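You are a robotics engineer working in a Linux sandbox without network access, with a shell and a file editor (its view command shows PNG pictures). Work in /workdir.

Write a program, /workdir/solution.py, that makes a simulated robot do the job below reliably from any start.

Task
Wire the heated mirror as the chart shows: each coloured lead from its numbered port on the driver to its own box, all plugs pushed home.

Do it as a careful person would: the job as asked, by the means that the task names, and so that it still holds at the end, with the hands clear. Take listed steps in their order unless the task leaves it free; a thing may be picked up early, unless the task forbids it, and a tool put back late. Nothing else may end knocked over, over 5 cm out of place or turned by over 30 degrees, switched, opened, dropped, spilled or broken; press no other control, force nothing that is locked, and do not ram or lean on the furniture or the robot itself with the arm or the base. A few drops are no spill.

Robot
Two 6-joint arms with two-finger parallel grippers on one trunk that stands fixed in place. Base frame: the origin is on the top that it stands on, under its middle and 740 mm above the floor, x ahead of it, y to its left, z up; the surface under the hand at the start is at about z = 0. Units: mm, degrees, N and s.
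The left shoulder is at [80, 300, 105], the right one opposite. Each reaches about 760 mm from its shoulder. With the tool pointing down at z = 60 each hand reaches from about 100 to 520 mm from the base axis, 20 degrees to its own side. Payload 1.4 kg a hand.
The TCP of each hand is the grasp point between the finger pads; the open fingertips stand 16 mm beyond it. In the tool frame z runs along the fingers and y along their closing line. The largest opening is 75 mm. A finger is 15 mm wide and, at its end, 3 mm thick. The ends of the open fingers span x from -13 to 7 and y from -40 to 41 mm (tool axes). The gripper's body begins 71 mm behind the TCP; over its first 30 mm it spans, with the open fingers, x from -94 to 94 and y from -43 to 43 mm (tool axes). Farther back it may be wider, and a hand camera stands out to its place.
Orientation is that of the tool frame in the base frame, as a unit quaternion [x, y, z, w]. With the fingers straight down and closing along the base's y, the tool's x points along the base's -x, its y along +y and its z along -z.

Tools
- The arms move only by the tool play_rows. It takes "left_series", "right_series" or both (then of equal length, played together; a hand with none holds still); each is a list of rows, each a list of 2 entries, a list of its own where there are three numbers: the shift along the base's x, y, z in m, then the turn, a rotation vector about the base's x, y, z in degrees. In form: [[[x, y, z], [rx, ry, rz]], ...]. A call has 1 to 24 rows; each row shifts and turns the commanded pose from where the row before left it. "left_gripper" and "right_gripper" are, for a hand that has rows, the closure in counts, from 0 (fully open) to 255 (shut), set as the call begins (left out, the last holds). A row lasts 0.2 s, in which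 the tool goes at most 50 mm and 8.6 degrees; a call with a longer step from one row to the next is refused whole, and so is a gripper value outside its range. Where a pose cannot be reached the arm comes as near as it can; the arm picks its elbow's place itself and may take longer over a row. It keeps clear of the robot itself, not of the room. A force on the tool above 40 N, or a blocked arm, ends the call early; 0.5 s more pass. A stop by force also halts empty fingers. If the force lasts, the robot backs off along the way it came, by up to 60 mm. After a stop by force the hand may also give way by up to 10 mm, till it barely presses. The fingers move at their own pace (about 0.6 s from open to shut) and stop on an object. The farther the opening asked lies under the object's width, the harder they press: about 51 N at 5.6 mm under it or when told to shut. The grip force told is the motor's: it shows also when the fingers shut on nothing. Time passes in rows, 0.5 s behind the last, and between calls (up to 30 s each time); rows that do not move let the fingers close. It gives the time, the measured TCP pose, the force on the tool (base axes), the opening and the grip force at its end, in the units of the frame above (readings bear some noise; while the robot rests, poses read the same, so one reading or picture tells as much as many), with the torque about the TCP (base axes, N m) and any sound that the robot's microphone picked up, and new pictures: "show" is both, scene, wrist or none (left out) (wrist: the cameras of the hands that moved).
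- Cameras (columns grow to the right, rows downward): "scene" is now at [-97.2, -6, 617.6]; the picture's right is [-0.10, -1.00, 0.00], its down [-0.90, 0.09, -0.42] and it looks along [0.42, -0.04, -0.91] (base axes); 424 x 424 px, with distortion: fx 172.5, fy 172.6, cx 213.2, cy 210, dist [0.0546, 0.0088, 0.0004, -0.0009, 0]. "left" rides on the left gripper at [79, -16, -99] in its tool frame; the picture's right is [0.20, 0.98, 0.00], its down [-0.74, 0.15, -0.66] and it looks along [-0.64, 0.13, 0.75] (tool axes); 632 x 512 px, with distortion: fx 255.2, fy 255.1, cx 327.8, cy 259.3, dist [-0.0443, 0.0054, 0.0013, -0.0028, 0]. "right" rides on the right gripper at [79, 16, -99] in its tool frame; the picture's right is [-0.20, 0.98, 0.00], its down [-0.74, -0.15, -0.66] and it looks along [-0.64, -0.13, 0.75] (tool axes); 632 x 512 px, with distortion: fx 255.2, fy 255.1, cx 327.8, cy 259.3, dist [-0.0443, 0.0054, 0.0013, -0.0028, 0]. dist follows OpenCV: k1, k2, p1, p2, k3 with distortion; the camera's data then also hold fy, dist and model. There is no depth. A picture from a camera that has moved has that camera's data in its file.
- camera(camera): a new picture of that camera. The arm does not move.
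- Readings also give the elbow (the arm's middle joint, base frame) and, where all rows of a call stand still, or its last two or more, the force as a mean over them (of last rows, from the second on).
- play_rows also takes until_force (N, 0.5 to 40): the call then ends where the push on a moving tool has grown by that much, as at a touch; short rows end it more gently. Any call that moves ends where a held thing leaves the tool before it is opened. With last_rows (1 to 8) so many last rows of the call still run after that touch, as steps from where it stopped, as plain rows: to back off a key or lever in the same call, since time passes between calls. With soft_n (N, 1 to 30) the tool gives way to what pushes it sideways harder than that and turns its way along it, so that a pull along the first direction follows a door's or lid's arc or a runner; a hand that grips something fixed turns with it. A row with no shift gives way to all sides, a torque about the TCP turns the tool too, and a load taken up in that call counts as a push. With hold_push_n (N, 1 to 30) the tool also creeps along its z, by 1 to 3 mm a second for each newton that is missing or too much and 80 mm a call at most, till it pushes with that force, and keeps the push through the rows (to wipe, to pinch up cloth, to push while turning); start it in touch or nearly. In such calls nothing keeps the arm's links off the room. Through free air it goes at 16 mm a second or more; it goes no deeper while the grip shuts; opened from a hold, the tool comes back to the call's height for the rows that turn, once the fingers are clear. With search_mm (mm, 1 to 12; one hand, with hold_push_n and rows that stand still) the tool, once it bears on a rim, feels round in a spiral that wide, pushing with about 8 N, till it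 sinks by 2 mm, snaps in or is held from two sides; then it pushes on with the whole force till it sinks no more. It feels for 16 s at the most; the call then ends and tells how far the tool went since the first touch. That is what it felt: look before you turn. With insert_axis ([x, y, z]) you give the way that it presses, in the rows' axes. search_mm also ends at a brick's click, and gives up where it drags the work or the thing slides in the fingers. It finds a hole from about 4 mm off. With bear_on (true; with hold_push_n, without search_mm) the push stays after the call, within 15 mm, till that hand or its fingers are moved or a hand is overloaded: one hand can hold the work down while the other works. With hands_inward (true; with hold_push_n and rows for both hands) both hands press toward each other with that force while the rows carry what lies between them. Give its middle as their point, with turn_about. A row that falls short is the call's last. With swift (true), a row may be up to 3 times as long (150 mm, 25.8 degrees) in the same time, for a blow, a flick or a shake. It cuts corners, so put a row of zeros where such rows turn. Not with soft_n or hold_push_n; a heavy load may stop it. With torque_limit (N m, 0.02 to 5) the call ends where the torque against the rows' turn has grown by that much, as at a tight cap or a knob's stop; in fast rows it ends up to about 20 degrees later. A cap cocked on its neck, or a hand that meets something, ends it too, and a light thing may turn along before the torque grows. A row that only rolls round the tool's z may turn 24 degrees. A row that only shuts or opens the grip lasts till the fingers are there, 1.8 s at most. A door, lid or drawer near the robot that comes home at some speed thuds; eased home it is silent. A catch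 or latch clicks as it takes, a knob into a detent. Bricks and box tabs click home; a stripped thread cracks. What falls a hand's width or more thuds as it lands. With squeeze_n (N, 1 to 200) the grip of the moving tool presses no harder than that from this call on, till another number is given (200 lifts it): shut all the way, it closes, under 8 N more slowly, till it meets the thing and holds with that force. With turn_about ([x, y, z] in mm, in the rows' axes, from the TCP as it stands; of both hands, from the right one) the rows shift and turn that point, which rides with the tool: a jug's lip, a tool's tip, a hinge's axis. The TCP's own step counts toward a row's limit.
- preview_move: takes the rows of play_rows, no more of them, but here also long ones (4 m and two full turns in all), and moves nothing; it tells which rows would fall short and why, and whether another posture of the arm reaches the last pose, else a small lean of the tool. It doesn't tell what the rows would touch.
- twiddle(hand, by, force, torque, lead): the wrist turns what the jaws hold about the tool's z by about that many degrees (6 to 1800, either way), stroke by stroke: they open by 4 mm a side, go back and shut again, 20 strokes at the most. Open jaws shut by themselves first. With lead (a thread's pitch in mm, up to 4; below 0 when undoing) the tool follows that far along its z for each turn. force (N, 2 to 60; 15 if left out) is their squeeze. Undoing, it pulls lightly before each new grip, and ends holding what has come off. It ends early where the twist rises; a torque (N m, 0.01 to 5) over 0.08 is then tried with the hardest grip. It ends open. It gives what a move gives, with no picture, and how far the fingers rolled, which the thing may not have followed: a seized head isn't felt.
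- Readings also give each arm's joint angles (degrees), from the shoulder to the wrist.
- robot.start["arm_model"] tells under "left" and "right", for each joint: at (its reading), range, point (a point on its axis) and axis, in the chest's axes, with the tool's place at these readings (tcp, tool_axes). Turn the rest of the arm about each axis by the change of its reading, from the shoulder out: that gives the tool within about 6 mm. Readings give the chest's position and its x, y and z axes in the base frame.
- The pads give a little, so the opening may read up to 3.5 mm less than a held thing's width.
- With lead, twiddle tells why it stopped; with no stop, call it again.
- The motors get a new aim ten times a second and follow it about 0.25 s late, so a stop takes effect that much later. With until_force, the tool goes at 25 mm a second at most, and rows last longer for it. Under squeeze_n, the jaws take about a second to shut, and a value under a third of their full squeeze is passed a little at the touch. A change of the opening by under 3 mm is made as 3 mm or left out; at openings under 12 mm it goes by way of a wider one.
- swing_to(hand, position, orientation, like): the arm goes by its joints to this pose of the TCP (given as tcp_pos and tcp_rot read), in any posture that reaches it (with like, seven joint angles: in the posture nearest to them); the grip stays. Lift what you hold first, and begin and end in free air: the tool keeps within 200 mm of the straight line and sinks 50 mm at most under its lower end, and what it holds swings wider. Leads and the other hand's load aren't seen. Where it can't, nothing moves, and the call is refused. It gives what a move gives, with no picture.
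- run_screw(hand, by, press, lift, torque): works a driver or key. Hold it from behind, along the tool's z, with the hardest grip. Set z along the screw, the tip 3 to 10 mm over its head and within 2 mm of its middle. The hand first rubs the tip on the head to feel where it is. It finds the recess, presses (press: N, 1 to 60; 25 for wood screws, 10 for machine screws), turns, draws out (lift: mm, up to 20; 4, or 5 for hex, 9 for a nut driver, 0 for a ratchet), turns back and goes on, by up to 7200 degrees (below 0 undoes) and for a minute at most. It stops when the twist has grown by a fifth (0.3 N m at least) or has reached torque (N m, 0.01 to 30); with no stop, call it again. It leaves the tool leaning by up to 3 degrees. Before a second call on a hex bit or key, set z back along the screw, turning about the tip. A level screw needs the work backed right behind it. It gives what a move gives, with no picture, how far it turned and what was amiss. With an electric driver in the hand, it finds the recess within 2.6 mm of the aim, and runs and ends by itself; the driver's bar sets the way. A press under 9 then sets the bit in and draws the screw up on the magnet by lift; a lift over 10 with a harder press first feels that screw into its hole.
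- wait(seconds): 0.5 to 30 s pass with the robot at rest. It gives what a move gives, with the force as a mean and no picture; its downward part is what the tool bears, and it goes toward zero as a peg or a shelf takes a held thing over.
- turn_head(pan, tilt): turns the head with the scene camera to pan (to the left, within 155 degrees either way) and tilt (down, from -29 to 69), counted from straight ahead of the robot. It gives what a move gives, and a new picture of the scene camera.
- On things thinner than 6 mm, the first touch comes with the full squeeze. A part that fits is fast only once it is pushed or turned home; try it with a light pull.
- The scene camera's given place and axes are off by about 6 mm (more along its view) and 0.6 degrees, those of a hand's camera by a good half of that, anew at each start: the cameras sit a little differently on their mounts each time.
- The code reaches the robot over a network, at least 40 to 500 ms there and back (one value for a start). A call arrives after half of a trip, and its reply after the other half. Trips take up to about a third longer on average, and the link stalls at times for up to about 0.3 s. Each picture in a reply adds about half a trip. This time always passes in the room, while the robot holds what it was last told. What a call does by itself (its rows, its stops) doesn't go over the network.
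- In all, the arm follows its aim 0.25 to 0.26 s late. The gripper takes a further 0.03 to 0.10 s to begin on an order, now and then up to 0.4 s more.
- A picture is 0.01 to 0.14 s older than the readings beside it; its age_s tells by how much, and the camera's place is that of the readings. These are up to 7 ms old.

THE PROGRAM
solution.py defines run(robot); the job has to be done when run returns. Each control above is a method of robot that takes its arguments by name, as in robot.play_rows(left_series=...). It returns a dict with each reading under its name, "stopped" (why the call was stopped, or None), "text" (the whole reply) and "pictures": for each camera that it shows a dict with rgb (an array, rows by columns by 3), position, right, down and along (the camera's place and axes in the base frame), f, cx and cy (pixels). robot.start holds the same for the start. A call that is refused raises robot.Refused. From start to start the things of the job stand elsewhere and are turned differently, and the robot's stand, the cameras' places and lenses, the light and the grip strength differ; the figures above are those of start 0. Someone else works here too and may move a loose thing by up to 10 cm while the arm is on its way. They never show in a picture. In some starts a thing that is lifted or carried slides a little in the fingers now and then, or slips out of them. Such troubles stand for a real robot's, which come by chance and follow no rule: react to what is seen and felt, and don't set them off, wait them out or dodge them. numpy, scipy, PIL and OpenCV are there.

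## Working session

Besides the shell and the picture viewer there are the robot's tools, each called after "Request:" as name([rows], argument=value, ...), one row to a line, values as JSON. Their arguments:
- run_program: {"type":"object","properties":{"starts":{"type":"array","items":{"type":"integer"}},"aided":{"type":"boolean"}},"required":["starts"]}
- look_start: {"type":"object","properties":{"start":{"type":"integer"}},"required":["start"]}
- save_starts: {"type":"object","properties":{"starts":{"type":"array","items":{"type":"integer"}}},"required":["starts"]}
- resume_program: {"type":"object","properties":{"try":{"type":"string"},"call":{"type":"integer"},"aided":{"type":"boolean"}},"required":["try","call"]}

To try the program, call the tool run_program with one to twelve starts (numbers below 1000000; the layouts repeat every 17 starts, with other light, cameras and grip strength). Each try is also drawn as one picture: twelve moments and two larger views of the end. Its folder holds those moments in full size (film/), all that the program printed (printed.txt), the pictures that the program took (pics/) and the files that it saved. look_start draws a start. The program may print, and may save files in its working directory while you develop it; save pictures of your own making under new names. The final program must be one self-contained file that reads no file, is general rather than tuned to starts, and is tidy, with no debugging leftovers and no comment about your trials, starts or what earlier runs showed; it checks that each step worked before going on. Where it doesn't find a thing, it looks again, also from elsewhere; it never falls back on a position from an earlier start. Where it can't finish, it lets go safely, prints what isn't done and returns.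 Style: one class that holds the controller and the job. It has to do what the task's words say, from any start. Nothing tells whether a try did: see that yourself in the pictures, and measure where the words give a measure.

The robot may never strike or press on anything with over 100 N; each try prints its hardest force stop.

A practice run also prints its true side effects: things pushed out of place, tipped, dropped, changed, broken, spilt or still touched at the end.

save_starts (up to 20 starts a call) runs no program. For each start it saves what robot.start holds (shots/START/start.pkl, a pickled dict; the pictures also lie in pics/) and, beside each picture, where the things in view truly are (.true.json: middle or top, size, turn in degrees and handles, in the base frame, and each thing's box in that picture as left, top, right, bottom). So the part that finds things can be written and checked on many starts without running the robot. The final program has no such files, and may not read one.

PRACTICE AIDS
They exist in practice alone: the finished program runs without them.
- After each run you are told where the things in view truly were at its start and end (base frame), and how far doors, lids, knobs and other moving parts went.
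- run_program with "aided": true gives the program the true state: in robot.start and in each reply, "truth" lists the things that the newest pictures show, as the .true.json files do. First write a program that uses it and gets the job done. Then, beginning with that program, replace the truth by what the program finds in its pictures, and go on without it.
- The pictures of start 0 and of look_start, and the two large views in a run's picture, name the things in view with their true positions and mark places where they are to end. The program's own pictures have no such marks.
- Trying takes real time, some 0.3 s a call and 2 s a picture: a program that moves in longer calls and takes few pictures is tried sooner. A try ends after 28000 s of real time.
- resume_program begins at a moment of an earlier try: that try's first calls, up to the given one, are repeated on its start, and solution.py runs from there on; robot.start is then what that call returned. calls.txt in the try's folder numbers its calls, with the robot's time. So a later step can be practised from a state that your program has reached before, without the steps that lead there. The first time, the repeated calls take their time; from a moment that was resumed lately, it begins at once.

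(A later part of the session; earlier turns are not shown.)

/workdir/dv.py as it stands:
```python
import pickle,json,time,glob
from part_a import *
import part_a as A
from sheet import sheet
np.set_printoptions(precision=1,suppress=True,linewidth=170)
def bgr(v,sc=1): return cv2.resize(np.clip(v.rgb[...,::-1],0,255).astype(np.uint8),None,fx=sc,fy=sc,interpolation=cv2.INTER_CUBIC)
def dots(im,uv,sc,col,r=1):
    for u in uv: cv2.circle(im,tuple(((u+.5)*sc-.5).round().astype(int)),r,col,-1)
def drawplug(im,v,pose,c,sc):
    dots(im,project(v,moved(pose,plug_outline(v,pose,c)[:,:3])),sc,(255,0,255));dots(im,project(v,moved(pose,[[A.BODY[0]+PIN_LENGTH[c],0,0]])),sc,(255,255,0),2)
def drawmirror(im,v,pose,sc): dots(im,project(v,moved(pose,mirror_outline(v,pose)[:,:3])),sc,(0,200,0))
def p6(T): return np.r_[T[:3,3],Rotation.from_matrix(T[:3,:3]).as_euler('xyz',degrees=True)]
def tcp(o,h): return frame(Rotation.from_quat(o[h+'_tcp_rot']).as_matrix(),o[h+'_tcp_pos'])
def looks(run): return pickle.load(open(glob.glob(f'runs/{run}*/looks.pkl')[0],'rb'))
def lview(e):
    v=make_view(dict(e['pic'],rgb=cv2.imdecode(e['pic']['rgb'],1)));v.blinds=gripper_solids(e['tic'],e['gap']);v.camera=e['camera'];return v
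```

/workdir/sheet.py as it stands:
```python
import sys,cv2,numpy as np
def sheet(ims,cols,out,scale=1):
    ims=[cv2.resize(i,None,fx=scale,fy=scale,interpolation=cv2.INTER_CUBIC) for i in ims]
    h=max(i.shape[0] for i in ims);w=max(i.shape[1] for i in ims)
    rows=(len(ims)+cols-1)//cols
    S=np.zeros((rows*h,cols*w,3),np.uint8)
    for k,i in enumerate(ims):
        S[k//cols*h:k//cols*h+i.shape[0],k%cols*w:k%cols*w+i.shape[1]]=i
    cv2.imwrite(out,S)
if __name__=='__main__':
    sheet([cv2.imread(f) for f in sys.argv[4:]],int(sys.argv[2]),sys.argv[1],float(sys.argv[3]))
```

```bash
    def call(s,name,**k):
        o=super().call(name,**k); s.n+=1
        if o.get('truth'): s.truth=o['truth']
        if o.get('pictures'): s.pic=o['pictures']
        if o.get('stopped'): s.say('STOP',o['stopped'][:160])
        if o.get('heard'): s.say('HEARD',o['heard'])
        if name=='turn_head': s.looks.append(dict(n=s.n,hand='scene',pic=s.packed('scene')))
        return o
    def packed(s,c):
        pic=dict(s.pic[c]); pic['rgb']=cv2.imencode('.jpg',pic['rgb'],[cv2.IMWRITE_JPEG_QUALITY,97,cv2.IMWRITE_JPEG_SAMPLING_FACTOR,cv2.IMWRITE_JPEG_SAMPLING_FACTOR_444])[1]; return pic
    def true(s,name,near=None):
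        T=[t for t in s.truth if t['name']==name]
        if near is not None: T=sorted(T,key=lambda t:norm(np.array(t['centre'])-near))[:1]
        return [(*map(int,t['centre']),t.get('yaw'),t.get('tilt')) for t in T]
    def look(s,hand,spread=13.0):
        b=s.tool(hand); v=super().look(hand,spread); s.view=v
        s.say('    look',hand[0],'%d %.2f'%(v.fit.good,v.fit.share),'' if v.registered else 'NOREG','corr',p6(inv(b)@s.tool(hand)),'F',s.state[hand+'_force'],'gap',s.gap(hand))
        s.looks.append(dict(n=s.n,hand=hand,pic=s.packed(hand),camera=v.camera,mirror=s.mirror,tic=s.tool_in_camera[hand],gap=s.gap(hand),reg=v.registered,truth=s.truth,held=dict(vars(s.held)) if s.held else None,state={k:x for k,x in s.state.items() if k not in('pictures','truth','text')}))
        return v
    def follow(s,hand,colour,expected,within):
        p=super().follow(hand,colour,expected,within);s.say('   plug',p6(p),'in tool',p6(inv(s.tool(hand))@p),s.true(colour+' plug',p[:3,3]));return p
    def loose_in(s,view,colour):
        s.say('    found',[(p.pose[:2,3].round().tolist(),round(p.share,2),round(p.likeness,2)) for p in find_plugs(view,view.camera,colour,s.floor)]) if DETAIL else 0
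        return super().loose_in(view,colour)
    def fit_held(s,view,guess):
        f=super().fit_held(view,guess);s.say('    held',p6(inv(s.held.pose)@f.pose),'%.2f'%f.share);return f
    def watch(s):
        p=super().watch();s.say('   at',p6(inv(s.ref)@p),s.true(s.held.colour+' plug',(s.mirror@p)[:3,3]));return p
    def plan(s,colour,plug,name,partner):
        M=super().plan(colour,plug,name,partner);i=int(np.argmin([m.cost for m in M]));m=M[i]
        s.say(' plan',colour,name,'from',p6(inv(s.mirror)@plug)[[0,1,5]],np.array([x.cost for x in M]),i,('END lean %d brace %s'%(m.ending.lean,p6(m.ending.brace))) if m.ending else p6(m.spot)[[0,1,5]]);return M
    def lay(s,spot):
        s.ref=spot;s.say('LAY',s.held.colour,s.held.hand,p6(spot)[[0,1,5]]);p=super().lay(spot);s.say('  laid off',p6(inv(s.mirror@spot)@p)[[0,1,5]]);return p
    def insert(s,name,ending):
        s.ref=seat_of(name)@turned(x=ending.lean);s.say('INSERT',s.held.colour,s.held.hand,name,'lean',ending.lean,'mirror',s.estimate[12:],s.true('heated mirror'));super().insert(name,ending);s.say('SEATED',name,s.estimate[12:])
    def aim(s,hand,joints,pace=2.0):
        a=s.read_pose(hand);super().aim(hand,joints,pace);s.say('    aim',hand[0],'F',s.state[hand+'_force'],'moved',p6(inv(a)@s.read_pose(hand)))
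    def is_home(s,view,colour,name,lean=0):
        seat=inv(view.camera)@s.mirror@seat_of(name)@turned(x=lean);f=fit_plug(view,colour,seat,(4,.4,.4,10,2,2));r=super().is_home(view,colour,name,lean)
        s.say('  home?',name,r,p6(inv(seat)@f.pose),'%.2f'%f.share,s.true(colour+' plug',(s.mirror@seat_of(name))[:3,3]));return r
    def recover(s):
        import sys;s.say('SETBACK',sys.exc_info()[1]);super().recover()
    def save(s):
        s.say('END',len(s.seated),'real %.0f s'%(_time.time()-s.t0));pickle.dump(s.looks,open('looks.pkl','wb'))
DETAIL=False
def run(robot):
    s=Dev(robot)
    try:s.run()
    finally:s.save()
EOF
./mk.sh && cat > t17.py <<'EOF'
import sys;exec(open('solution.py').read())
import json
class R: start=None
for s_ in range(17):
    R.start=pickle.load(open(f'shots/{s_}/start.pkl','rb'));w=MirrorWirer(R);w.estimate[12:]=spot_mirror(make_view(R.start['pictures']['scene']))[0]-[7,4,0]
    t=_time.time();out=''
    for n in SOCKETS:
        E=w.endings(n);i=int(np.argmin([e.cost for e in E]));e=E[i];out+=' %s:%d %.1f %s|'%(n[0]+n[-1],i,e.cost,getattr(e,'lean','-'))
    print(s_,w.estimate[12:],out,'%.1f'%(_time.time()-t))
EOF
python3 t17.py
```

```text
0 [283. -29.  -9.]  11:0 0.2 0| 22:0 0.2 0| 33:4 0.2 0| 44:4 0.2 0| LA:0 0.2 0| LB:4 0.3 0| HR:3 0.0 0| SR:7 0.0 0| 1.5
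1 [ 298. -124.    3.]  11:0 0.2 0| 22:0 0.2 0| 33:4 0.2 0| 44:4 0.2 0| LA:0 0.2 0| LB:4 0.3 0| HR:3 0.0 0| SR:7 0.0 0| 1.4
2 [293.  11.  -6.]  11:0 0.2 0| 22:0 0.2 0| 33:4 0.2 0| 44:4 0.2 0| LA:0 0.2 0| LB:4 0.2 0| HR:3 0.0 0| SR:7 0.0 0| 1.5
3 [ 303. -194.   12.]  11:2 0.2 0| 22:4 0.3 0| 33:4 0.2 0| 44:4 0.2 0| LA:0 0.2 0| LB:4 0.3 0| HR:3 0.2 0| SR:5 0.1 0| 1.4
4 [323. 171.   3.]  11:0 0.2 0| 22:0 0.2 0| 33:0 0.3 0| 44:4 0.5 10| LA:0 0.3 0| LB:4 0.2 0| HR:3 0.0 0| SR:7 0.1 0| 1.1
5 [ 303. -214.   -9.]  11:0 0.6 -20| 22:4 0.3 0| 33:4 0.2 0| 44:4 0.2 0| LA:0 0.2 0| LB:4 0.3 0| HR:3 0.2 0| SR:7 0.0 0| 1.2
6 [243. -24.  -9.]  11:0 0.2 0| 22:0 0.2 0| 33:4 0.2 0| 44:4 0.2 0| LA:0 0.2 0| LB:4 0.2 0| HR:3 0.0 0| SR:7 0.1 0| 1.7
7 [ 313. -149.  -12.]  11:0 0.3 0| 22:4 0.3 0| 33:4 0.2 0| 44:4 0.2 0| LA:0 0.2 0| LB:4 0.3 0| HR:3 0.0 0| SR:7 0.0 0| 1.2
8 [ 328. -174.    6.]  11:2 0.4 0| 22:4 0.3 0| 33:4 0.2 0| 44:4 0.2 0| LA:0 0.2 0| LB:4 0.3 0| HR:3 0.2 0| SR:7 0.0 0| 1.2
9 [308. 166.   3.]  11:0 0.2 0| 22:0 0.2 0| 33:0 0.3 0| 44:4 0.3 0| LA:0 0.3 0| LB:4 0.2 0| HR:3 0.0 0| SR:7 0.1 0| 1.2
10 [233.   1.   6.]  11:0 0.2 0| 22:0 0.2 0| 33:4 0.2 0| 44:4 0.2 0| LA:0 0.2 0| LB:4 0.2 0| HR:3 0.0 0| SR:7 0.0 0| 1.8
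11 [ 313. -144.    6.]  11:0 0.2 0| 22:4 0.3 0| 33:4 0.2 0| 44:4 0.2 0| LA:0 0.2 0| LB:4 0.3 0| HR:3 0.1 0| SR:7 0.0 0| 1.3
12 [288.  11.   6.]  11:0 0.2 0| 22:0 0.2 0| 33:4 0.2 0| 44:4 0.2 0| LA:0 0.2 0| LB:4 0.2 0| HR:3 0.0 0| SR:7 0.0 0| 1.5
13 [283.  66.  -3.]  11:0 0.2 0| 22:0 0.2 0| 33:4 0.2 0| 44:4 0.2 0| LA:0 0.3 0| LB:4 0.2 0| HR:3 0.0 0| SR:7 0.0 0| 1.5
14 [ 333. -199.    6.]  11:2 0.4 0| 22:4 0.3 0| 33:4 0.2 0| 44:4 0.2 0| LA:0 0.2 0| LB:4 0.3 0| HR:3 0.3 0| SR:7 0.0 0| 1.2
15 [278.  41.   3.]  11:0 0.2 0| 22:0 0.2 0| 33:4 0.2 0| 44:4 0.2 0| LA:0 0.3 0| LB:4 0.2 0| HR:3 0.0 0| SR:7 0.0 0| 1.6
16 [273. 126.   3.]  11:0 0.2 0| 22:0 0.2 0| 33:4 0.2 0| 44:4 0.2 0| LA:0 0.3 0| LB:4 0.2 0| HR:3 0.0 0| SR:7 0.0 0| 1.3
```

```bash
cd /workdir && wc -l part_a.py part_b.py dev.py dv.py mk.sh && cat mk.sh && cat part_a.py
```

```text
  578 part_a.py
  591 part_b.py
   59 dev.py
   16 dv.py
    3 mk.sh
 1247 total
#!/bin/bash
cat part_a.py part_b.py dev.py "$@" > solution.py
python3 -c "import ast;ast.parse(open('solution.py').read())"
"""Wires the heated mirror as its chart shows.

Each plug is carried onto the mirror, laid down and taken again until a hand holds it the right way round
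for its socket. The hand's camera then measures the mirror and the held plug and steers the pin into the hole.
Units: mm, degrees, N. Poses are 4 x 4 matrices.
"""
from itertools import product
from types import SimpleNamespace

import cv2
import numpy as np
from numpy.linalg import inv, norm
from scipy.sparse.csgraph import connected_components, dijkstra
from scipy.spatial import ConvexHull, cKDTree
from scipy.spatial.transform import Rotation

# The mirror in its own frame: origin on the table under its middle, x toward the driver, z up.
GLASS_Z = 12.0
GLASS_HALF = (139.0, 199.0)
PAD = (-110.0, 20.0, 100.0)
TRACE_FIRST, TRACE_PITCH, TRACE_WIDTH, TRACE_TURN = 6.7, 12.97, 3.75, 87.85
BOXES = np.array([[[77.8, -90, GLASS_Z], [123.5, 90, 53]],
                  [[80, 132, GLASS_Z], [116, 178, 53]], [[80, -178, GLASS_Z], [116, -132, 53]],
                  [[-107, 129.5, GLASS_Z], [-63, 179, 53]], [[-107, -179, GLASS_Z], [-63, -129.5, 53]]])
SOCKET_Z = 33.0
# Mouth (x, y), heading of a pin going in, radius of the hole.
SOCKETS = {'1': (77.8, 63, 0, 2.9), '2': (77.8, 21, 0, 2.0), '3': (77.8, -21, 0, 2.9), '4': (77.8, -63, 0, 2.9),
           'LAMP A': (80, 155, 0, 2.9), 'LAMP B': (80, -155, 0, 2.9),
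           'HEATER': (-85, 129.5, 90, 2.9), 'SENSOR': (-85, -129.5, -90, 2.0)}

# A plug in its own frame: origin in the middle of its body, x along the pin.
BODY = np.array([14.0, 6.5, 6.5])
PIN_LENGTH = {'yellow': 9.5, 'red': 9.5, 'green': 9.5, 'blue': 13.5}
COLOURS = tuple(PIN_LENGTH)


def frame(rotation=None, place=(0, 0, 0)):
    pose = np.eye(4)
    if rotation is not None:
        pose[:3, :3] = rotation
    pose[:3, 3] = place
    return pose


def shifted(x=0.0, y=0.0, z=0.0):
    return frame(None, (x, y, z))


def turned(x=0.0, y=0.0, z=0.0):
    """The turn with this rotation vector."""
    return frame(cv2.Rodrigues(np.radians([x, y, z]).astype(float))[0])


def flat_pose(x, y, z, heading):
    return shifted(x, y, z) @ turned(z=heading)


def turn_of(pose):
    return Rotation.from_matrix(pose[:3, :3]).as_rotvec(degrees=True)


def heading_of(vector):
    return np.degrees(np.arctan2(vector[1], vector[0]))


def wrapped(angle):
    return (angle + 180) % 360 - 180


def moved(pose, points):
    return np.asarray(points, float) @ pose[:3, :3].T + pose[:3, 3]


def socket_pose(name):
    x, y, heading, _ = SOCKETS[name]
    return flat_pose(x, y, SOCKET_Z, heading)


def box_corners(low, high):
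    return np.array(list(product(*zip(low, high))), float)


def hidden(solids, points, eye):
    """Which points the convex solids, each given by its faces' equations, hide from eye."""
    covered = np.zeros(len(points), bool)
    for faces in solids:
        outside, rate = points @ faces[:, :3].T + faces[:, 3], (eye - points) @ faces[:, :3].T
        crossing = -outside / np.where(np.abs(rate) < 1e-9, 1e-9, rate)
        enter, leave = np.where(rate < 0, crossing, 0).max(1), np.where(rate < 0, 1, crossing).min(1)
        covered |= leave > np.maximum(enter, 0)
    return covered


# ---------------------------------------------------------------- arms

SIDES = {'left': 1, 'right': -1}
UPPER_ARM, FOREARM, FOREARM_BEND, WRIST_LINK = 264.0, 252.2, 13.76, 74.0
WRIST_TO_TCP = np.array([44.0, 0.0, 166.2])
JOINT_STIFFNESS = np.array([80.0, 80, 80, 14, 14, 14])  # N m per radian
JOINT_LIMITS = np.array([[-130, -80, 35, -88, -80, -118], [130, 110, 170, 88, 80, 118]])


def arm_base(hand):
    return np.array([60.0, 300.0 * SIDES[hand], 105.0])


def tool_pose(hand, joints):
    heading, shoulder, elbow, pitch, swing, roll = joints
    return (flat_pose(*arm_base(hand), heading) @ shifted(20) @ turned(y=shoulder) @ shifted(z=UPPER_ARM)
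            @ turned(y=elbow - FOREARM_BEND) @ shifted(z=FOREARM) @ turned(y=pitch + FOREARM_BEND - 90)
            @ shifted(WRIST_LINK) @ turned(z=swing) @ turned(x=-roll) @ turned(y=90) @ shifted(*WRIST_TO_TCP))


def joints_for(hand, poses):
    """The inverse of tool_pose, for one pose or a stack of them."""
    axes = np.moveaxis(poses[..., :3, :3], (-2, -1), (0, 1))
    x, y, z = np.moveaxis(poses[..., :3, 3] - poses[..., :3, :3] @ WRIST_TO_TCP - arm_base(hand), -1, 0)
    heading = np.arctan2(y, x)
    out = np.cos(heading) * axes[0] + np.sin(heading) * axes[1]
    across = np.cos(heading) * axes[1] - np.sin(heading) * axes[0]
    swing, dip = np.arcsin(np.clip(across[2], -1, 1)), np.arctan2(-axes[2, 2], out[2])
    along = np.cos(dip) * out[1] - np.sin(dip) * axes[2, 1]
    roll = np.arctan2(-np.sin(dip) * out[1] - np.cos(dip) * axes[2, 1],
                      np.cos(swing) * across[1] - np.sin(swing) * along)
    reach, rise = np.hypot(x, y) - 20 - WRIST_LINK * np.cos(dip), z + WRIST_LINK * np.sin(dip)
    span = np.hypot(reach, rise)
    lift = np.arccos(np.clip((UPPER_ARM ** 2 + span ** 2 - FOREARM ** 2) / (2 * UPPER_ARM * span), -1, 1))
    bend = np.arccos(np.clip((span ** 2 - UPPER_ARM ** 2 - FOREARM ** 2) / (2 * UPPER_ARM * FOREARM), -1, 1))
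    shoulder, elbow = np.arctan2(reach, rise) - lift, bend + np.radians(FOREARM_BEND)
    return np.degrees(np.stack([heading, shoulder, elbow, dip - shoulder - elbow + np.pi / 2, swing, roll], -1))


def loaded(hand, joints, point, force):
    """The joints' aims at which the soft arm stays as it is and puts a pure force on a point of the tool."""
    places = np.array([moved(tool_pose(hand, joints + step), point) for step in np.r_[np.zeros((1, 6)), np.eye(6) / 10]])
    torques = (places[1:] - places[0]) / np.radians(0.1) @ force / 1000
    return joints + np.degrees(torques / JOINT_STIFFNESS)


def room_in(joints):
    """How many degrees each joint keeps from its limits."""
    return np.minimum(joints - JOINT_LIMITS[0], JOINT_LIMITS[1] - joints)


def arm_balls(hand, joints):
    """Centres and radii of balls that enclose the hand and the forearm."""
    balls = np.array([(0, 0, 0, 20), (-10, 0, -45, 40), (-30, 0, -95, 60), (70, 0, -100, 40), (-44, 0, -170, 50),
                      (-44, 0, -240, 45)], float)
    balls[:, :3] = moved(tool_pose(hand, joints), balls[:, :3])
    elbow = moved(flat_pose(*arm_base(hand), joints[0]) @ shifted(20) @ turned(y=joints[1]), (0, 0, UPPER_ARM))
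    return np.r_[balls, np.linspace(balls[-1], [*elbow, 55], 4)[1:]]


# ---------------------------------------------------------------- pictures

def make_view(picture):
    """A picture with its lens and its read pose, white-balanced."""
    rgb = cv2.GaussianBlur(picture['rgb'].astype(np.float32), (0, 0), 0.6) + 4
    some = rgb[::4, ::4].reshape(-1, 3)
    some = some[(some[:, 1] > 70) & (some.max(1) < 245)]
    chroma = np.log(some / some[:, 1:2])
    grey = np.array([0.08, 0, -0.12])
    for width in (0.16, 0.1):
        near = norm(chroma - grey, axis=1) < width
        if near.sum() > 200:
            grey = np.median(chroma[near], axis=0)
    axes = Rotation.from_matrix(np.array([picture['right'], picture['down'], picture['along']]).T).as_matrix()
    return SimpleNamespace(rgb=rgb / np.exp(grey).astype(np.float32), pose=frame(axes, picture['position']),
                           f=np.array([picture['f'], picture.get('fy', picture['f'])]),
                           c=np.array([picture['cx'], picture['cy']]),
                           dist=np.array(picture.get('dist', np.zeros(5)), float), masks={}, blinds=[])


def project(view, points):
    """Pixels of points given in the camera's frame."""
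    depth = np.maximum(points[..., 2], 1e-3)
    x, y = points[..., 0] / depth, points[..., 1] / depth
    r = np.minimum(x * x + y * y, 5)
    k1, k2, p1, p2, k3 = view.dist
    gain = 1 + r * (k1 + r * (k2 + r * k3))
    bent = [x * gain + 2 * p1 * x * y + p2 * (r + 2 * x * x), y * gain + p1 * (r + 2 * y * y) + 2 * p2 * x * y]
    return np.clip(np.stack(bent, -1) * view.f + view.c, -3000, 3000)


def rays_of(view, camera, pixels):
    matrix = np.array([[view.f[0], 0, view.c[0]], [0, view.f[1], view.c[1]], [0, 0, 1]])
    flat = cv2.undistortPoints(np.array(pixels, float).reshape(-1, 1, 2), matrix, view.dist).reshape(-1, 2)
    return np.c_[flat, np.ones(len(flat))] @ camera[:3, :3].T


def on_plane(view, camera, pixels, height):
    """Where the rays of these pixels meet a level plane; nan for rays that do not go down."""
    rays = rays_of(view, camera, pixels)
    drop = np.where(rays[:, 2] < -0.15, rays[:, 2], np.nan)
    return camera[:3, 3] + rays * ((height - camera[2, 3]) / drop)[:, None]


def sample(image, pixels, outside=0.0):
    pixels = np.asarray(pixels, np.float32)
    grid = pixels if pixels.ndim == 3 else pixels[None]
    values = cv2.remap(image, grid[..., 0], grid[..., 1], cv2.INTER_LINEAR, borderValue=(outside,) * 3)
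    return values if pixels.ndim == 3 else values[0]


def colour_mask(view, colour):
    """How much each pixel has a lead's colour, 0 to 1. Grey, wood and copper give 0."""
    if colour not in view.masks:
        a, b = np.log(view.rgb[..., 0] / view.rgb[..., 1]), np.log(view.rgb[..., 2] / view.rgb[..., 1])
        off_wood = 0.8 * a + 0.6 * b
        amount = {'red': np.minimum(off_wood / 0.7, (0.35 - b) / 0.2),
                  'green': np.minimum(-a / 0.55, (0.15 - b) / 0.45),
                  'yellow': np.minimum(-off_wood / 0.38, (a + 0.25) / 0.25),
                  'blue': np.minimum(b / 0.45, (0.1 - a) / 0.35)}[colour]
        lit = np.clip((view.rgb.max(2) - 22) / 20, 0, 1)
        view.masks[colour] = np.clip((amount - 0.15) / 0.7, 0, 1) * lit
    return view.masks[colour]


def colour_strength(view, colour):
    """A lead's colour as a linear mix of the channels, so that its edges lie true whatever is behind them."""
    mix = {'red': (0.46, -1, 0.54), 'blue': (-0.4, -0.6, 1)}.get(colour, (-0.46, 1, -0.54))
    return np.maximum(view.rgb @ np.array(mix, np.float32), 0)


# ---------------------------------------------------------------- fitting outlines to pictures
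# An outline has a row for each edge sample: point, direction of the edge, direction in which the image
# rises across it, and the image's channel.

def edge_samples(start, end, rising, channel, count):
    start, end = np.array(start, float), np.array(end, float)
    along = (end - start) / norm(end - start)
    return [[*(start + part * (end - start)), *along, *rising, channel] for part in (np.arange(count) + 0.5) / count]


def rounded_box_outline(low, high, fillet, eye, spacing):
    """The silhouette of a box with rounded edges as seen from eye."""
    low, high = np.array(low) + fillet, np.array(high) - fillet
    parts = []
    for axis in range(3):
        first, second = (axis + 1) % 3, (axis + 2) % 3
        count = int(np.ceil((high[axis] - low[axis]) / spacing))
        for a, b in ((-1, -1), (-1, 1), (1, -1), (1, 1)):
            points = np.zeros((count, 3))
            points[:, axis] = low[axis] + (np.arange(count) + 0.5) / count * (high[axis] - low[axis])
            points[:, first], points[:, second] = (high if a > 0 else low)[first], (high if b > 0 else low)[second]
            out = np.zeros(3)
            out[first], out[second] = eye[second] - points[0, second], points[0, first] - eye[first]
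            out *= np.sign(out[first] * a + out[second] * b) / (norm(out) + 1e-9)
            if min(out[first] * a, out[second] * b) > 0:
                parts.append(np.c_[points + fillet * out, np.tile([*np.eye(3)[axis], *-out, 0], (count, 1))])
    return np.concatenate(parts) if parts else np.zeros((0, 10))


def find_edges(view, image, outline, pose, reach):
    """Seeks each sample's edge within reach pixels. Gives the points, their pixels, normals and weights."""
    seen = moved(pose, outline[:, :3])
    pixels = project(view, seen)
    along = project(view, seen + outline[:, 3:6] @ pose[:3, :3].T) - pixels
    rising = project(view, seen + outline[:, 6:9] @ pose[:3, :3].T) - pixels
    normals = along[:, ::-1] * [-1, 1] / (norm(along, axis=1)[:, None] + 1e-9)
< truncated lines 288-334 >
...jacobian * fitting[:, None]) + np.diag(stiffness)),
                           good=fitting.sum(), share=fitting.sum() / max(len(points), 12))


# ---------------------------------------------------------------- the gripper
# A finger in the tool's frame, with y counted outward from its pad.

FINGER_OUTLINE = np.array([(-29.8, 0.6, -15), (-17.1, -0.2, 0), (-7.4, 0, 11), (-4.3, 0, 14.1), (2.1, 0, 14.8),
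                           (6.1, 2.5, 12.9), (6.4, 4.6, 0), (6.5, 6.8, -13), (6.9, 13.6, -30)])
FINGER_WAIST = [(-29, 0.2, -13), (-29, 7.5, -13), (10, 0.2, -13), (10, 7.5, -13)]
FINGER_PARTS = [np.array(FINGER_WAIST + [(-6, 0.2, 16.5), (-6, 3, 16.5), (6.5, 0.2, 16), (6.5, 3, 16)]),
                np.array(FINGER_WAIST + [(-50, 0.2, -60), (-50, 27, -60), (12, 0.2, -60), (12, 27, -60)])]
GRIPPER_BODY = box_corners((-200, -46, -200), (12, 46, -64))
FINGERTIP = np.array([-1.0, 0.0, 16.0])


def gripper_solids(tool, gap):
    parts = [(part + [0, gap / 2, 0]) * [1, side, 1] for part in FINGER_PARTS for side in (1, -1)]
    return [ConvexHull(moved(tool, part)).equations for part in parts + [GRIPPER_BODY]]


def fit_fingers(view, guess, gap):
    """Fits the tool's pose in its camera's frame to the open fingers."""
    rows = []
    for side in (1, -1):
        points = (FINGER_OUTLINE + [0, gap / 2, 0]) * [1, side, 1]
        risings = [(-1, -side, 0.3)] * 3 + [(0, 0, 1)] + [(0, side, 0.2)] * 4
        for start, end, rising, count in zip(points, points[1:], risings, (10, 10, 5, 3, 3, 8, 6, 10)):
            rows += edge_samples(start, end, rising, 0, count)
    image, doubt = 0.7 * np.log(view.rgb.max(2) + 10), np.array([4, 4, 4, 0.35, 0.35, 0.35])
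    fits = [fit_outline(view, image, np.array(rows), guess @ shifted(*offset), (9, 6, 4, 3, 2), doubt, guess)
            for offset in np.r_[np.zeros((1, 3)), 4 * np.eye(3), -4 * np.eye(3)]]
    return max(fits, key=lambda fit: fit.good)


# ---------------------------------------------------------------- the mirror

def mirror_markings():
    """The pad's border and traces, the holes and the glass's rim. Channel 0 is brightness, 1 is orangeness."""
    near, far, half = PAD
    z, w = GLASS_Z, TRACE_WIDTH / 2
    rows = edge_samples((far, -half, z), (far, half, z), (-1, 0, 0), 0, 30)
    rows += edge_samples((near, -half, z), (near, half, z), (1, 0, 0), 0, 30)
    for side in (1, -1):
        rows += edge_samples((near, side * half, z), (far, side * half, z), (0, -side, 0), 0, 26)
        rim_x, rim_y = side * GLASS_HALF[0], side * GLASS_HALF[1]
        rows += edge_samples((rim_x, -190, z), (rim_x, 190, z), (side, 0, 0), 1, 20)
        rows += edge_samples((-130, rim_y, z + 2), (130, rim_y, z + 2), (0, side, 0), 1, 14)
        for index in range(9):
            x = TRACE_FIRST - index * TRACE_PITCH
            rows += edge_samples((x + side * w, -82, z), (x + side * w, 82, z), (-side, 0, 0), 1, 12)
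            y = TRACE_TURN * (1 if index % 2 else -1) + side * w
            if index < 8:
                rows += edge_samples((x - 3, y, z), (x - TRACE_PITCH + 3, y, z), (0, -side, 0), 1, 2)
    for name, (_, _, _, radius) in SOCKETS.items():
        pose = socket_pose(name)
        for angle in np.arange(8) * np.pi / 4:
            out = pose[:3, :3] @ [0, np.cos(angle), np.sin(angle)]
            rows.append([*(pose[:3, 3] + radius * out), *np.cross(pose[:3, 0], out), *out, 0])
    return np.array(rows)


MARKINGS = mirror_markings()
BOX_SOLIDS = [ConvexHull(box_corners(low + 1.2, high - 1.2)).equations for low, high in BOXES]


def mirror_outline(view, pose):
    eye = inv(pose)[:3, 3]
    boxes = np.concatenate([rounded_box_outline(low - [0, 0, 8], high, 3.0, eye, 12) for low, high in BOXES])
    outline = np.r_[MARKINGS, boxes[boxes[:, 2] > GLASS_Z + 3]]
    points = outline[:, :3]
    return outline[~hidden(BOX_SOLIDS, points, eye) & ~hidden(view.blinds, moved(pose, points), np.zeros(3))]


def mirror_image(view):
    red, blue = view.rgb[..., 0], view.rgb[..., 2]
    return np.dstack([np.log(view.rgb.mean(2) + 4), 2.5 * (red - blue) / (red + blue + 8)])


def fit_mirror(view, guess, spread):
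    """Fits the mirror's pose in the camera's frame, sought up to spread mm round the guess."""
    image, outline, doubt = mirror_image(view), mirror_outline(view, guess), np.array([25, 25, 15, 5, 5, 5])
    offsets = np.arange(-spread, spread + 0.1, 6.5)
    starts = [guess @ shifted(x, y) for x in offsets for y in offsets]
    rough = [fit_outline(view, image, outline[::2], start, (8, 5, 3), doubt) for start in starts]
    starts = [guess] + [fit.pose for fit in sorted(rough, key=lambda fit: -fit.good)[:3]]
    fits = [fit_outline(view, image, outline, start, (6, 4, 3, 2), doubt) for start in starts]
    pose = max(fits, key=lambda fit: fit.good).pose
    return fit_outline(view, image, mirror_outline(view, pose), pose, (2, 1.5), doubt)


def spot_mirror(view):
    """The mirror's rough pose in the base frame, from a wide picture, and how well it matches, up to 1."""
    step = 5.0
    x, y = np.meshgrid(np.arange(-150, 760, step), np.arange(-760, 760, step), indexing='ij')
    rgb = sample(view.rgb, project(view, moved(inv(view.pose), np.dstack([x, y, np.full_like(x, GLASS_Z + 5)]))), 90)
    wood = np.clip((rgb[..., 0] - rgb[..., 2]) / (0.25 * (rgb[..., 0] + rgb[..., 2])), 0, 1)
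    light = rgb.mean(2) / np.median(rgb.mean(2)[wood > 0.7])
    seen = np.dstack([wood, np.clip(light, 0.6, 1.3) * (1 - wood) + wood]).astype(np.float32)
    offsets = np.arange(-280, 281, step)
    grid = np.dstack([*np.meshgrid(offsets, offsets, indexing='ij'), np.zeros((len(offsets),) * 2)])
    best = (0.0, None)
    for heading in range(-60, 61, 3):
        u, v, _ = np.moveaxis(moved(turned(z=-heading), grid), -1, 0)
        glass = (np.abs(u) < GLASS_HALF[0]) & (np.abs(v) < GLASS_HALF[1])
        white = (u > PAD[0]) & (u < PAD[1]) & (np.abs(v) < PAD[2])
        for low, high in BOXES:
            white |= (u > low[0]) & (u < high[0] + 20) & (v > low[1]) & (v < high[1])
        near = (np.abs(u) < GLASS_HALF[0] + 30) & (np.abs(v) < GLASS_HALF[1] + 30)
        template = np.dstack([~glass, np.where(white, 1.3, np.where(glass, 0.6, 1.0))]).astype(np.float32)
        template = (template - template[near].mean(0)) * near[..., None]
        match = cv2.matchTemplate(seen, template, cv2.TM_CCORR) / (template ** 2).sum()
        _, score, _, (column, row) = cv2.minMaxLoc(match)
        if score > best[0]:
            best = (score, np.array([x[row, 0] + 280, y[0, column] + 280, heading]))
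    return best[1], best[0]


# ---------------------------------------------------------------- plugs

BODY_CORNERS = box_corners(0.4 - BODY, BODY - 0.4)
ROUND = np.array([[0, np.cos(angle), np.sin(angle)] for angle in np.arange(8) * np.pi / 4])


def taper(start, end, start_radius, end_radius):
    return np.r_[ROUND * start_radius + [start, 0, 0], ROUND * end_radius + [end, 0, 0]]


TAIL = taper(-BODY[0], -BODY[0] - 20, 3.6, 1.9)


def covered(view, pose, solid, pixels, margin):
    """Which pixels lie within margin of a convex solid's picture."""
    hull = cv2.convexHull(project(view, moved(pose, solid)).astype(np.float32))
    return np.array([cv2.pointPolygonTest(hull, (float(u), float(v)), True) > -margin for u, v in pixels], bool)


def plug_outline(view, pose, colour):
    """The silhouette of a plug's body but for what its tail, its pin or the gripper covers."""
    outline = rounded_box_outline(0.45 - BODY, BODY - 0.45, 1.2, inv(pose)[:3, 3], 1.5)
    pixels = project(view, moved(pose, outline[:, :3]))
    unseen = covered(view, pose, TAIL, pixels, 1.0) | hidden(view.blinds, moved(pose, outline[:, :3]), np.zeros(3))
    if inv(pose)[0, 3] > BODY[0]:
        unseen |= covered(view, pose, taper(BODY[0], BODY[0] + PIN_LENGTH[colour], 2.7, 2.7), pixels, 1.0)
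    return outline[~unseen]


def fit_plug(view, colour, guess, doubt, reaches=(5, 4, 3, 2, 1.5)):
    """Fits a plug's pose in the camera's frame."""
    strength = colour_strength(view, colour)
    level = np.median(sample(strength, project(view, moved(guess, BODY_CORNERS * 0.4))))
    image = 0.4 * np.minimum(strength / max(level, 12), 1.5)
    doubt = np.array(doubt, float)
    rough = fit_outline(view, image, plug_outline(view, guess, colour), guess, reaches[:-2], doubt).pose
    return fit_outline(view, image, plug_outline(view, rough, colour), rough, reaches[-2:], doubt, guess)


def plug_likeness(view, colour, pose, slack):
    """How well a plug's shape at this pose matches the colour mask, and the best shift of it in pixels."""
    solids = [project(view, moved(pose, solid)) for solid in (BODY_CORNERS, TAIL)]
    pin = project(view, moved(pose, taper(BODY[0] + 2, BODY[0] + 12, 3, 3)))
    low = np.floor(np.concatenate(solids + [pin]).min(0)) - 4
    size = (np.ceil(np.concatenate(solids + [pin]).max(0)) + 4 - low).astype(int)
    if size.max() > 260:
        return -1.0, np.zeros(2)

    def drawn(points):
        corners = cv2.convexHull(np.round((points - low) * 8).astype(np.int32))
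        return cv2.fillConvexPoly(np.zeros(size[::-1], np.uint8), corners, 255, cv2.LINE_8, 3) > 0

    body, tail = drawn(solids[0]), drawn(solids[1])
    shape = body | tail
    rim = (cv2.dilate(body.astype(np.uint8), np.ones((7, 7))) > 0) | drawn(pin)
    template = (shape - 0.6 * (rim & ~shape)).astype(np.float32)
    patch = cv2.warpAffine(colour_mask(view, colour), np.array([[1, 0, slack - low[0]], [0, 1, slack - low[1]]]),
                           tuple(int(side) + 2 * slack for side in size))
    match = cv2.matchTemplate(patch, template, cv2.TM_CCORR)
    _, best, _, place = cv2.minMaxLoc(match)
    return (2 * best - shape.sum()) / body.sum(), np.array(place) - slack


def find_plugs(view, camera, colour, floor, most=4):
    """The plugs of a colour that lie in view, best first. camera and the poses are in a level frame in which
    floor(point) gives the height of the ground and how far that may be off."""
    mask = colour_mask(view, colour)
    depth = cv2.GaussianBlur(cv2.distanceTransform((mask > 0.5).astype(np.uint8), cv2.DIST_L2, 5), (0, 0), 1.0)
    rows, columns = np.nonzero((depth >= cv2.dilate(depth, np.ones((5, 5)))) & (depth > 1.8))
    if not len(rows):
        return []
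    peaks = np.c_[columns, rows].astype(float)
    places = on_plane(view, camera, peaks, GLASS_Z + 4)
    distances = norm(places - camera[:3, 3], axis=1)
    radii = depth[rows, columns] * moved(inv(camera), places)[:, 2] / view.f[0]
    order = [i for i in np.argsort(distances - 20 * radii) if 3.6 < radii[i] < 14 and distances[i] < 480]
    plugs, tried = [], []
    for index in order:
        if len(tried) >= 3 * most or any(norm(places[index] - other) < 12 for other in tried):
            continue
        tried.append(places[index])
        ground, ground_doubt = floor(places[index])
        height = ground + BODY[2]
        place = on_plane(view, camera, peaks[index], height)[0]
        slack = int(2 + 7 * view.f[0] / distances[index])
        tries = [(*plug_likeness(view, colour, inv(camera) @ flat_pose(*place, heading), slack), heading)
                 for heading in range(0, 360, 12)]
        likeness, offset, heading = max(tries, key=lambda item: item[0])
        if likeness < 0.05:
            continue
        guess = inv(camera) @ flat_pose(*on_plane(view, camera, peaks[index] + offset, height)[0], heading)
        fit = fit_plug(view, colour, guess, (8, 8, ground_doubt, ground_doubt, 1.5 * ground_doubt, 15))
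        likeness = plug_likeness(view, colour, fit.pose, 1)[0]
        if fit.share > 0.5 and likeness > 0.4:
            plugs.append(SimpleNamespace(pose=camera @ fit.pose, share=fit.share, likeness=likeness))
    plugs.sort(key=lambda plug: -plug.share - plug.likeness)
    return [plug for i, plug in enumerate(plugs)
            if all(norm(plug.pose[:3, 3] - other.pose[:3, 3]) > 12 for other in plugs[:i])][:most]


def spot_plugs(view, colour):
    """Rough places of small blobs of a colour within the arms' reach, from a wide picture, best first."""
    mask = colour_mask(view, colour)
    blobs = cv2.GaussianBlur(mask, (0, 0), 1.3) - 1.5 * cv2.GaussianBlur(mask, (0, 0), 6)
    rows, columns = np.nonzero((blobs >= cv2.dilate(blobs, np.ones((5, 5)))) & (blobs > 0.08))
    order = np.argsort(-blobs[rows, columns])
    places = on_plane(view, view.pose, np.c_[columns, rows][order], 15) if len(order) else []
    return [place[:2] for place in places if -50 < place[0] < 470 and abs(place[1]) < 850]


# ---------------------------------------------------------------- the chart
# It is drawn as a map of the mirror. Where the lines meet its labels, in port spacings to the right and down:

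CHART_LABELS = {'LAMP A': (-3.8, 0), '1': (-1.5, 0), '2': (-0.5, 0), '3': (0.5, 0), '4': (1.5, 0), 'LAMP B': (3.8, 0),
                'HEATER': (-2.9, 4.3), 'SENSOR': (2.9, 4.3)}


def drawn_lines(view, colour):
    """The two end pixels of each thin line of a colour on a white ground, longest first."""
    ground = cv2.medianBlur(np.clip(view.rgb, 0, 255).astype(np.uint8), 11).astype(float) + 1
    white = (ground.min(2) > 0.82 * ground.max(2)) & (ground.min(2) > 70)
    points = np.argwhere((colour_mask(view, colour) > 0.12) & white)[:, ::-1]
    if len(points) < 12:
        return []
    tree = cKDTree(points)
    graph = tree.sparse_distance_matrix(tree, 7.0 if colour in ('red', 'blue') else 4.0).tocsr()
    _, labels = connected_components(graph)
    lines = []
    for label in np.nonzero(np.bincount(labels) >= 12)[0]:
        ends = [np.argmax(labels == label)]
        for _ in range(2):
            lengths = np.where(labels == label, dijkstra(graph, indices=ends[-1]), 0)
            ends.append(lengths.argmax())
        lines.append((lengths.max(), points[ends[1:]]))
    return [ends for length, ends in sorted(lines, key=lambda line: -line[0])[:4] if length > 15]


def read_chart(view):
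    """Each colour's port and box, or None if no four lines in the picture fit the chart's labels."""
    names = list(CHART_LABELS)
    anchors = np.c_[list(CHART_LABELS.values()), np.ones(8)]
    best, wiring = 0.45, None
    for lines in product(*(drawn_lines(view, colour) for colour in COLOURS)):
        rays = rays_of(view, view.pose, np.concatenate(lines))
        ends = -rays[:, 1:] / (rays @ [0.95, 0, -0.3])[:, None]
        order = np.argsort(ends[:, 1])
        order = np.r_[sorted(order[:6], key=lambda i: ends[i, 0]), sorted(order[6:], key=lambda i: ends[i, 0])]
        mapping = np.linalg.lstsq(np.c_[ends[order], np.ones(8)], anchors, rcond=None)[0]
        miss = np.sqrt(((np.c_[ends[order], np.ones(8)] @ mapping - anchors) ** 2).sum(1).mean())
        joined = {colour: sorted(names[i] for i in np.nonzero(order // 2 == index)[0])
                  for index, colour in enumerate(COLOURS)}
        if miss < best and all(port.isdigit() and not box.isdigit() for port, box in joined.values()):
            best, wiring = miss, joined
    return wiring
```

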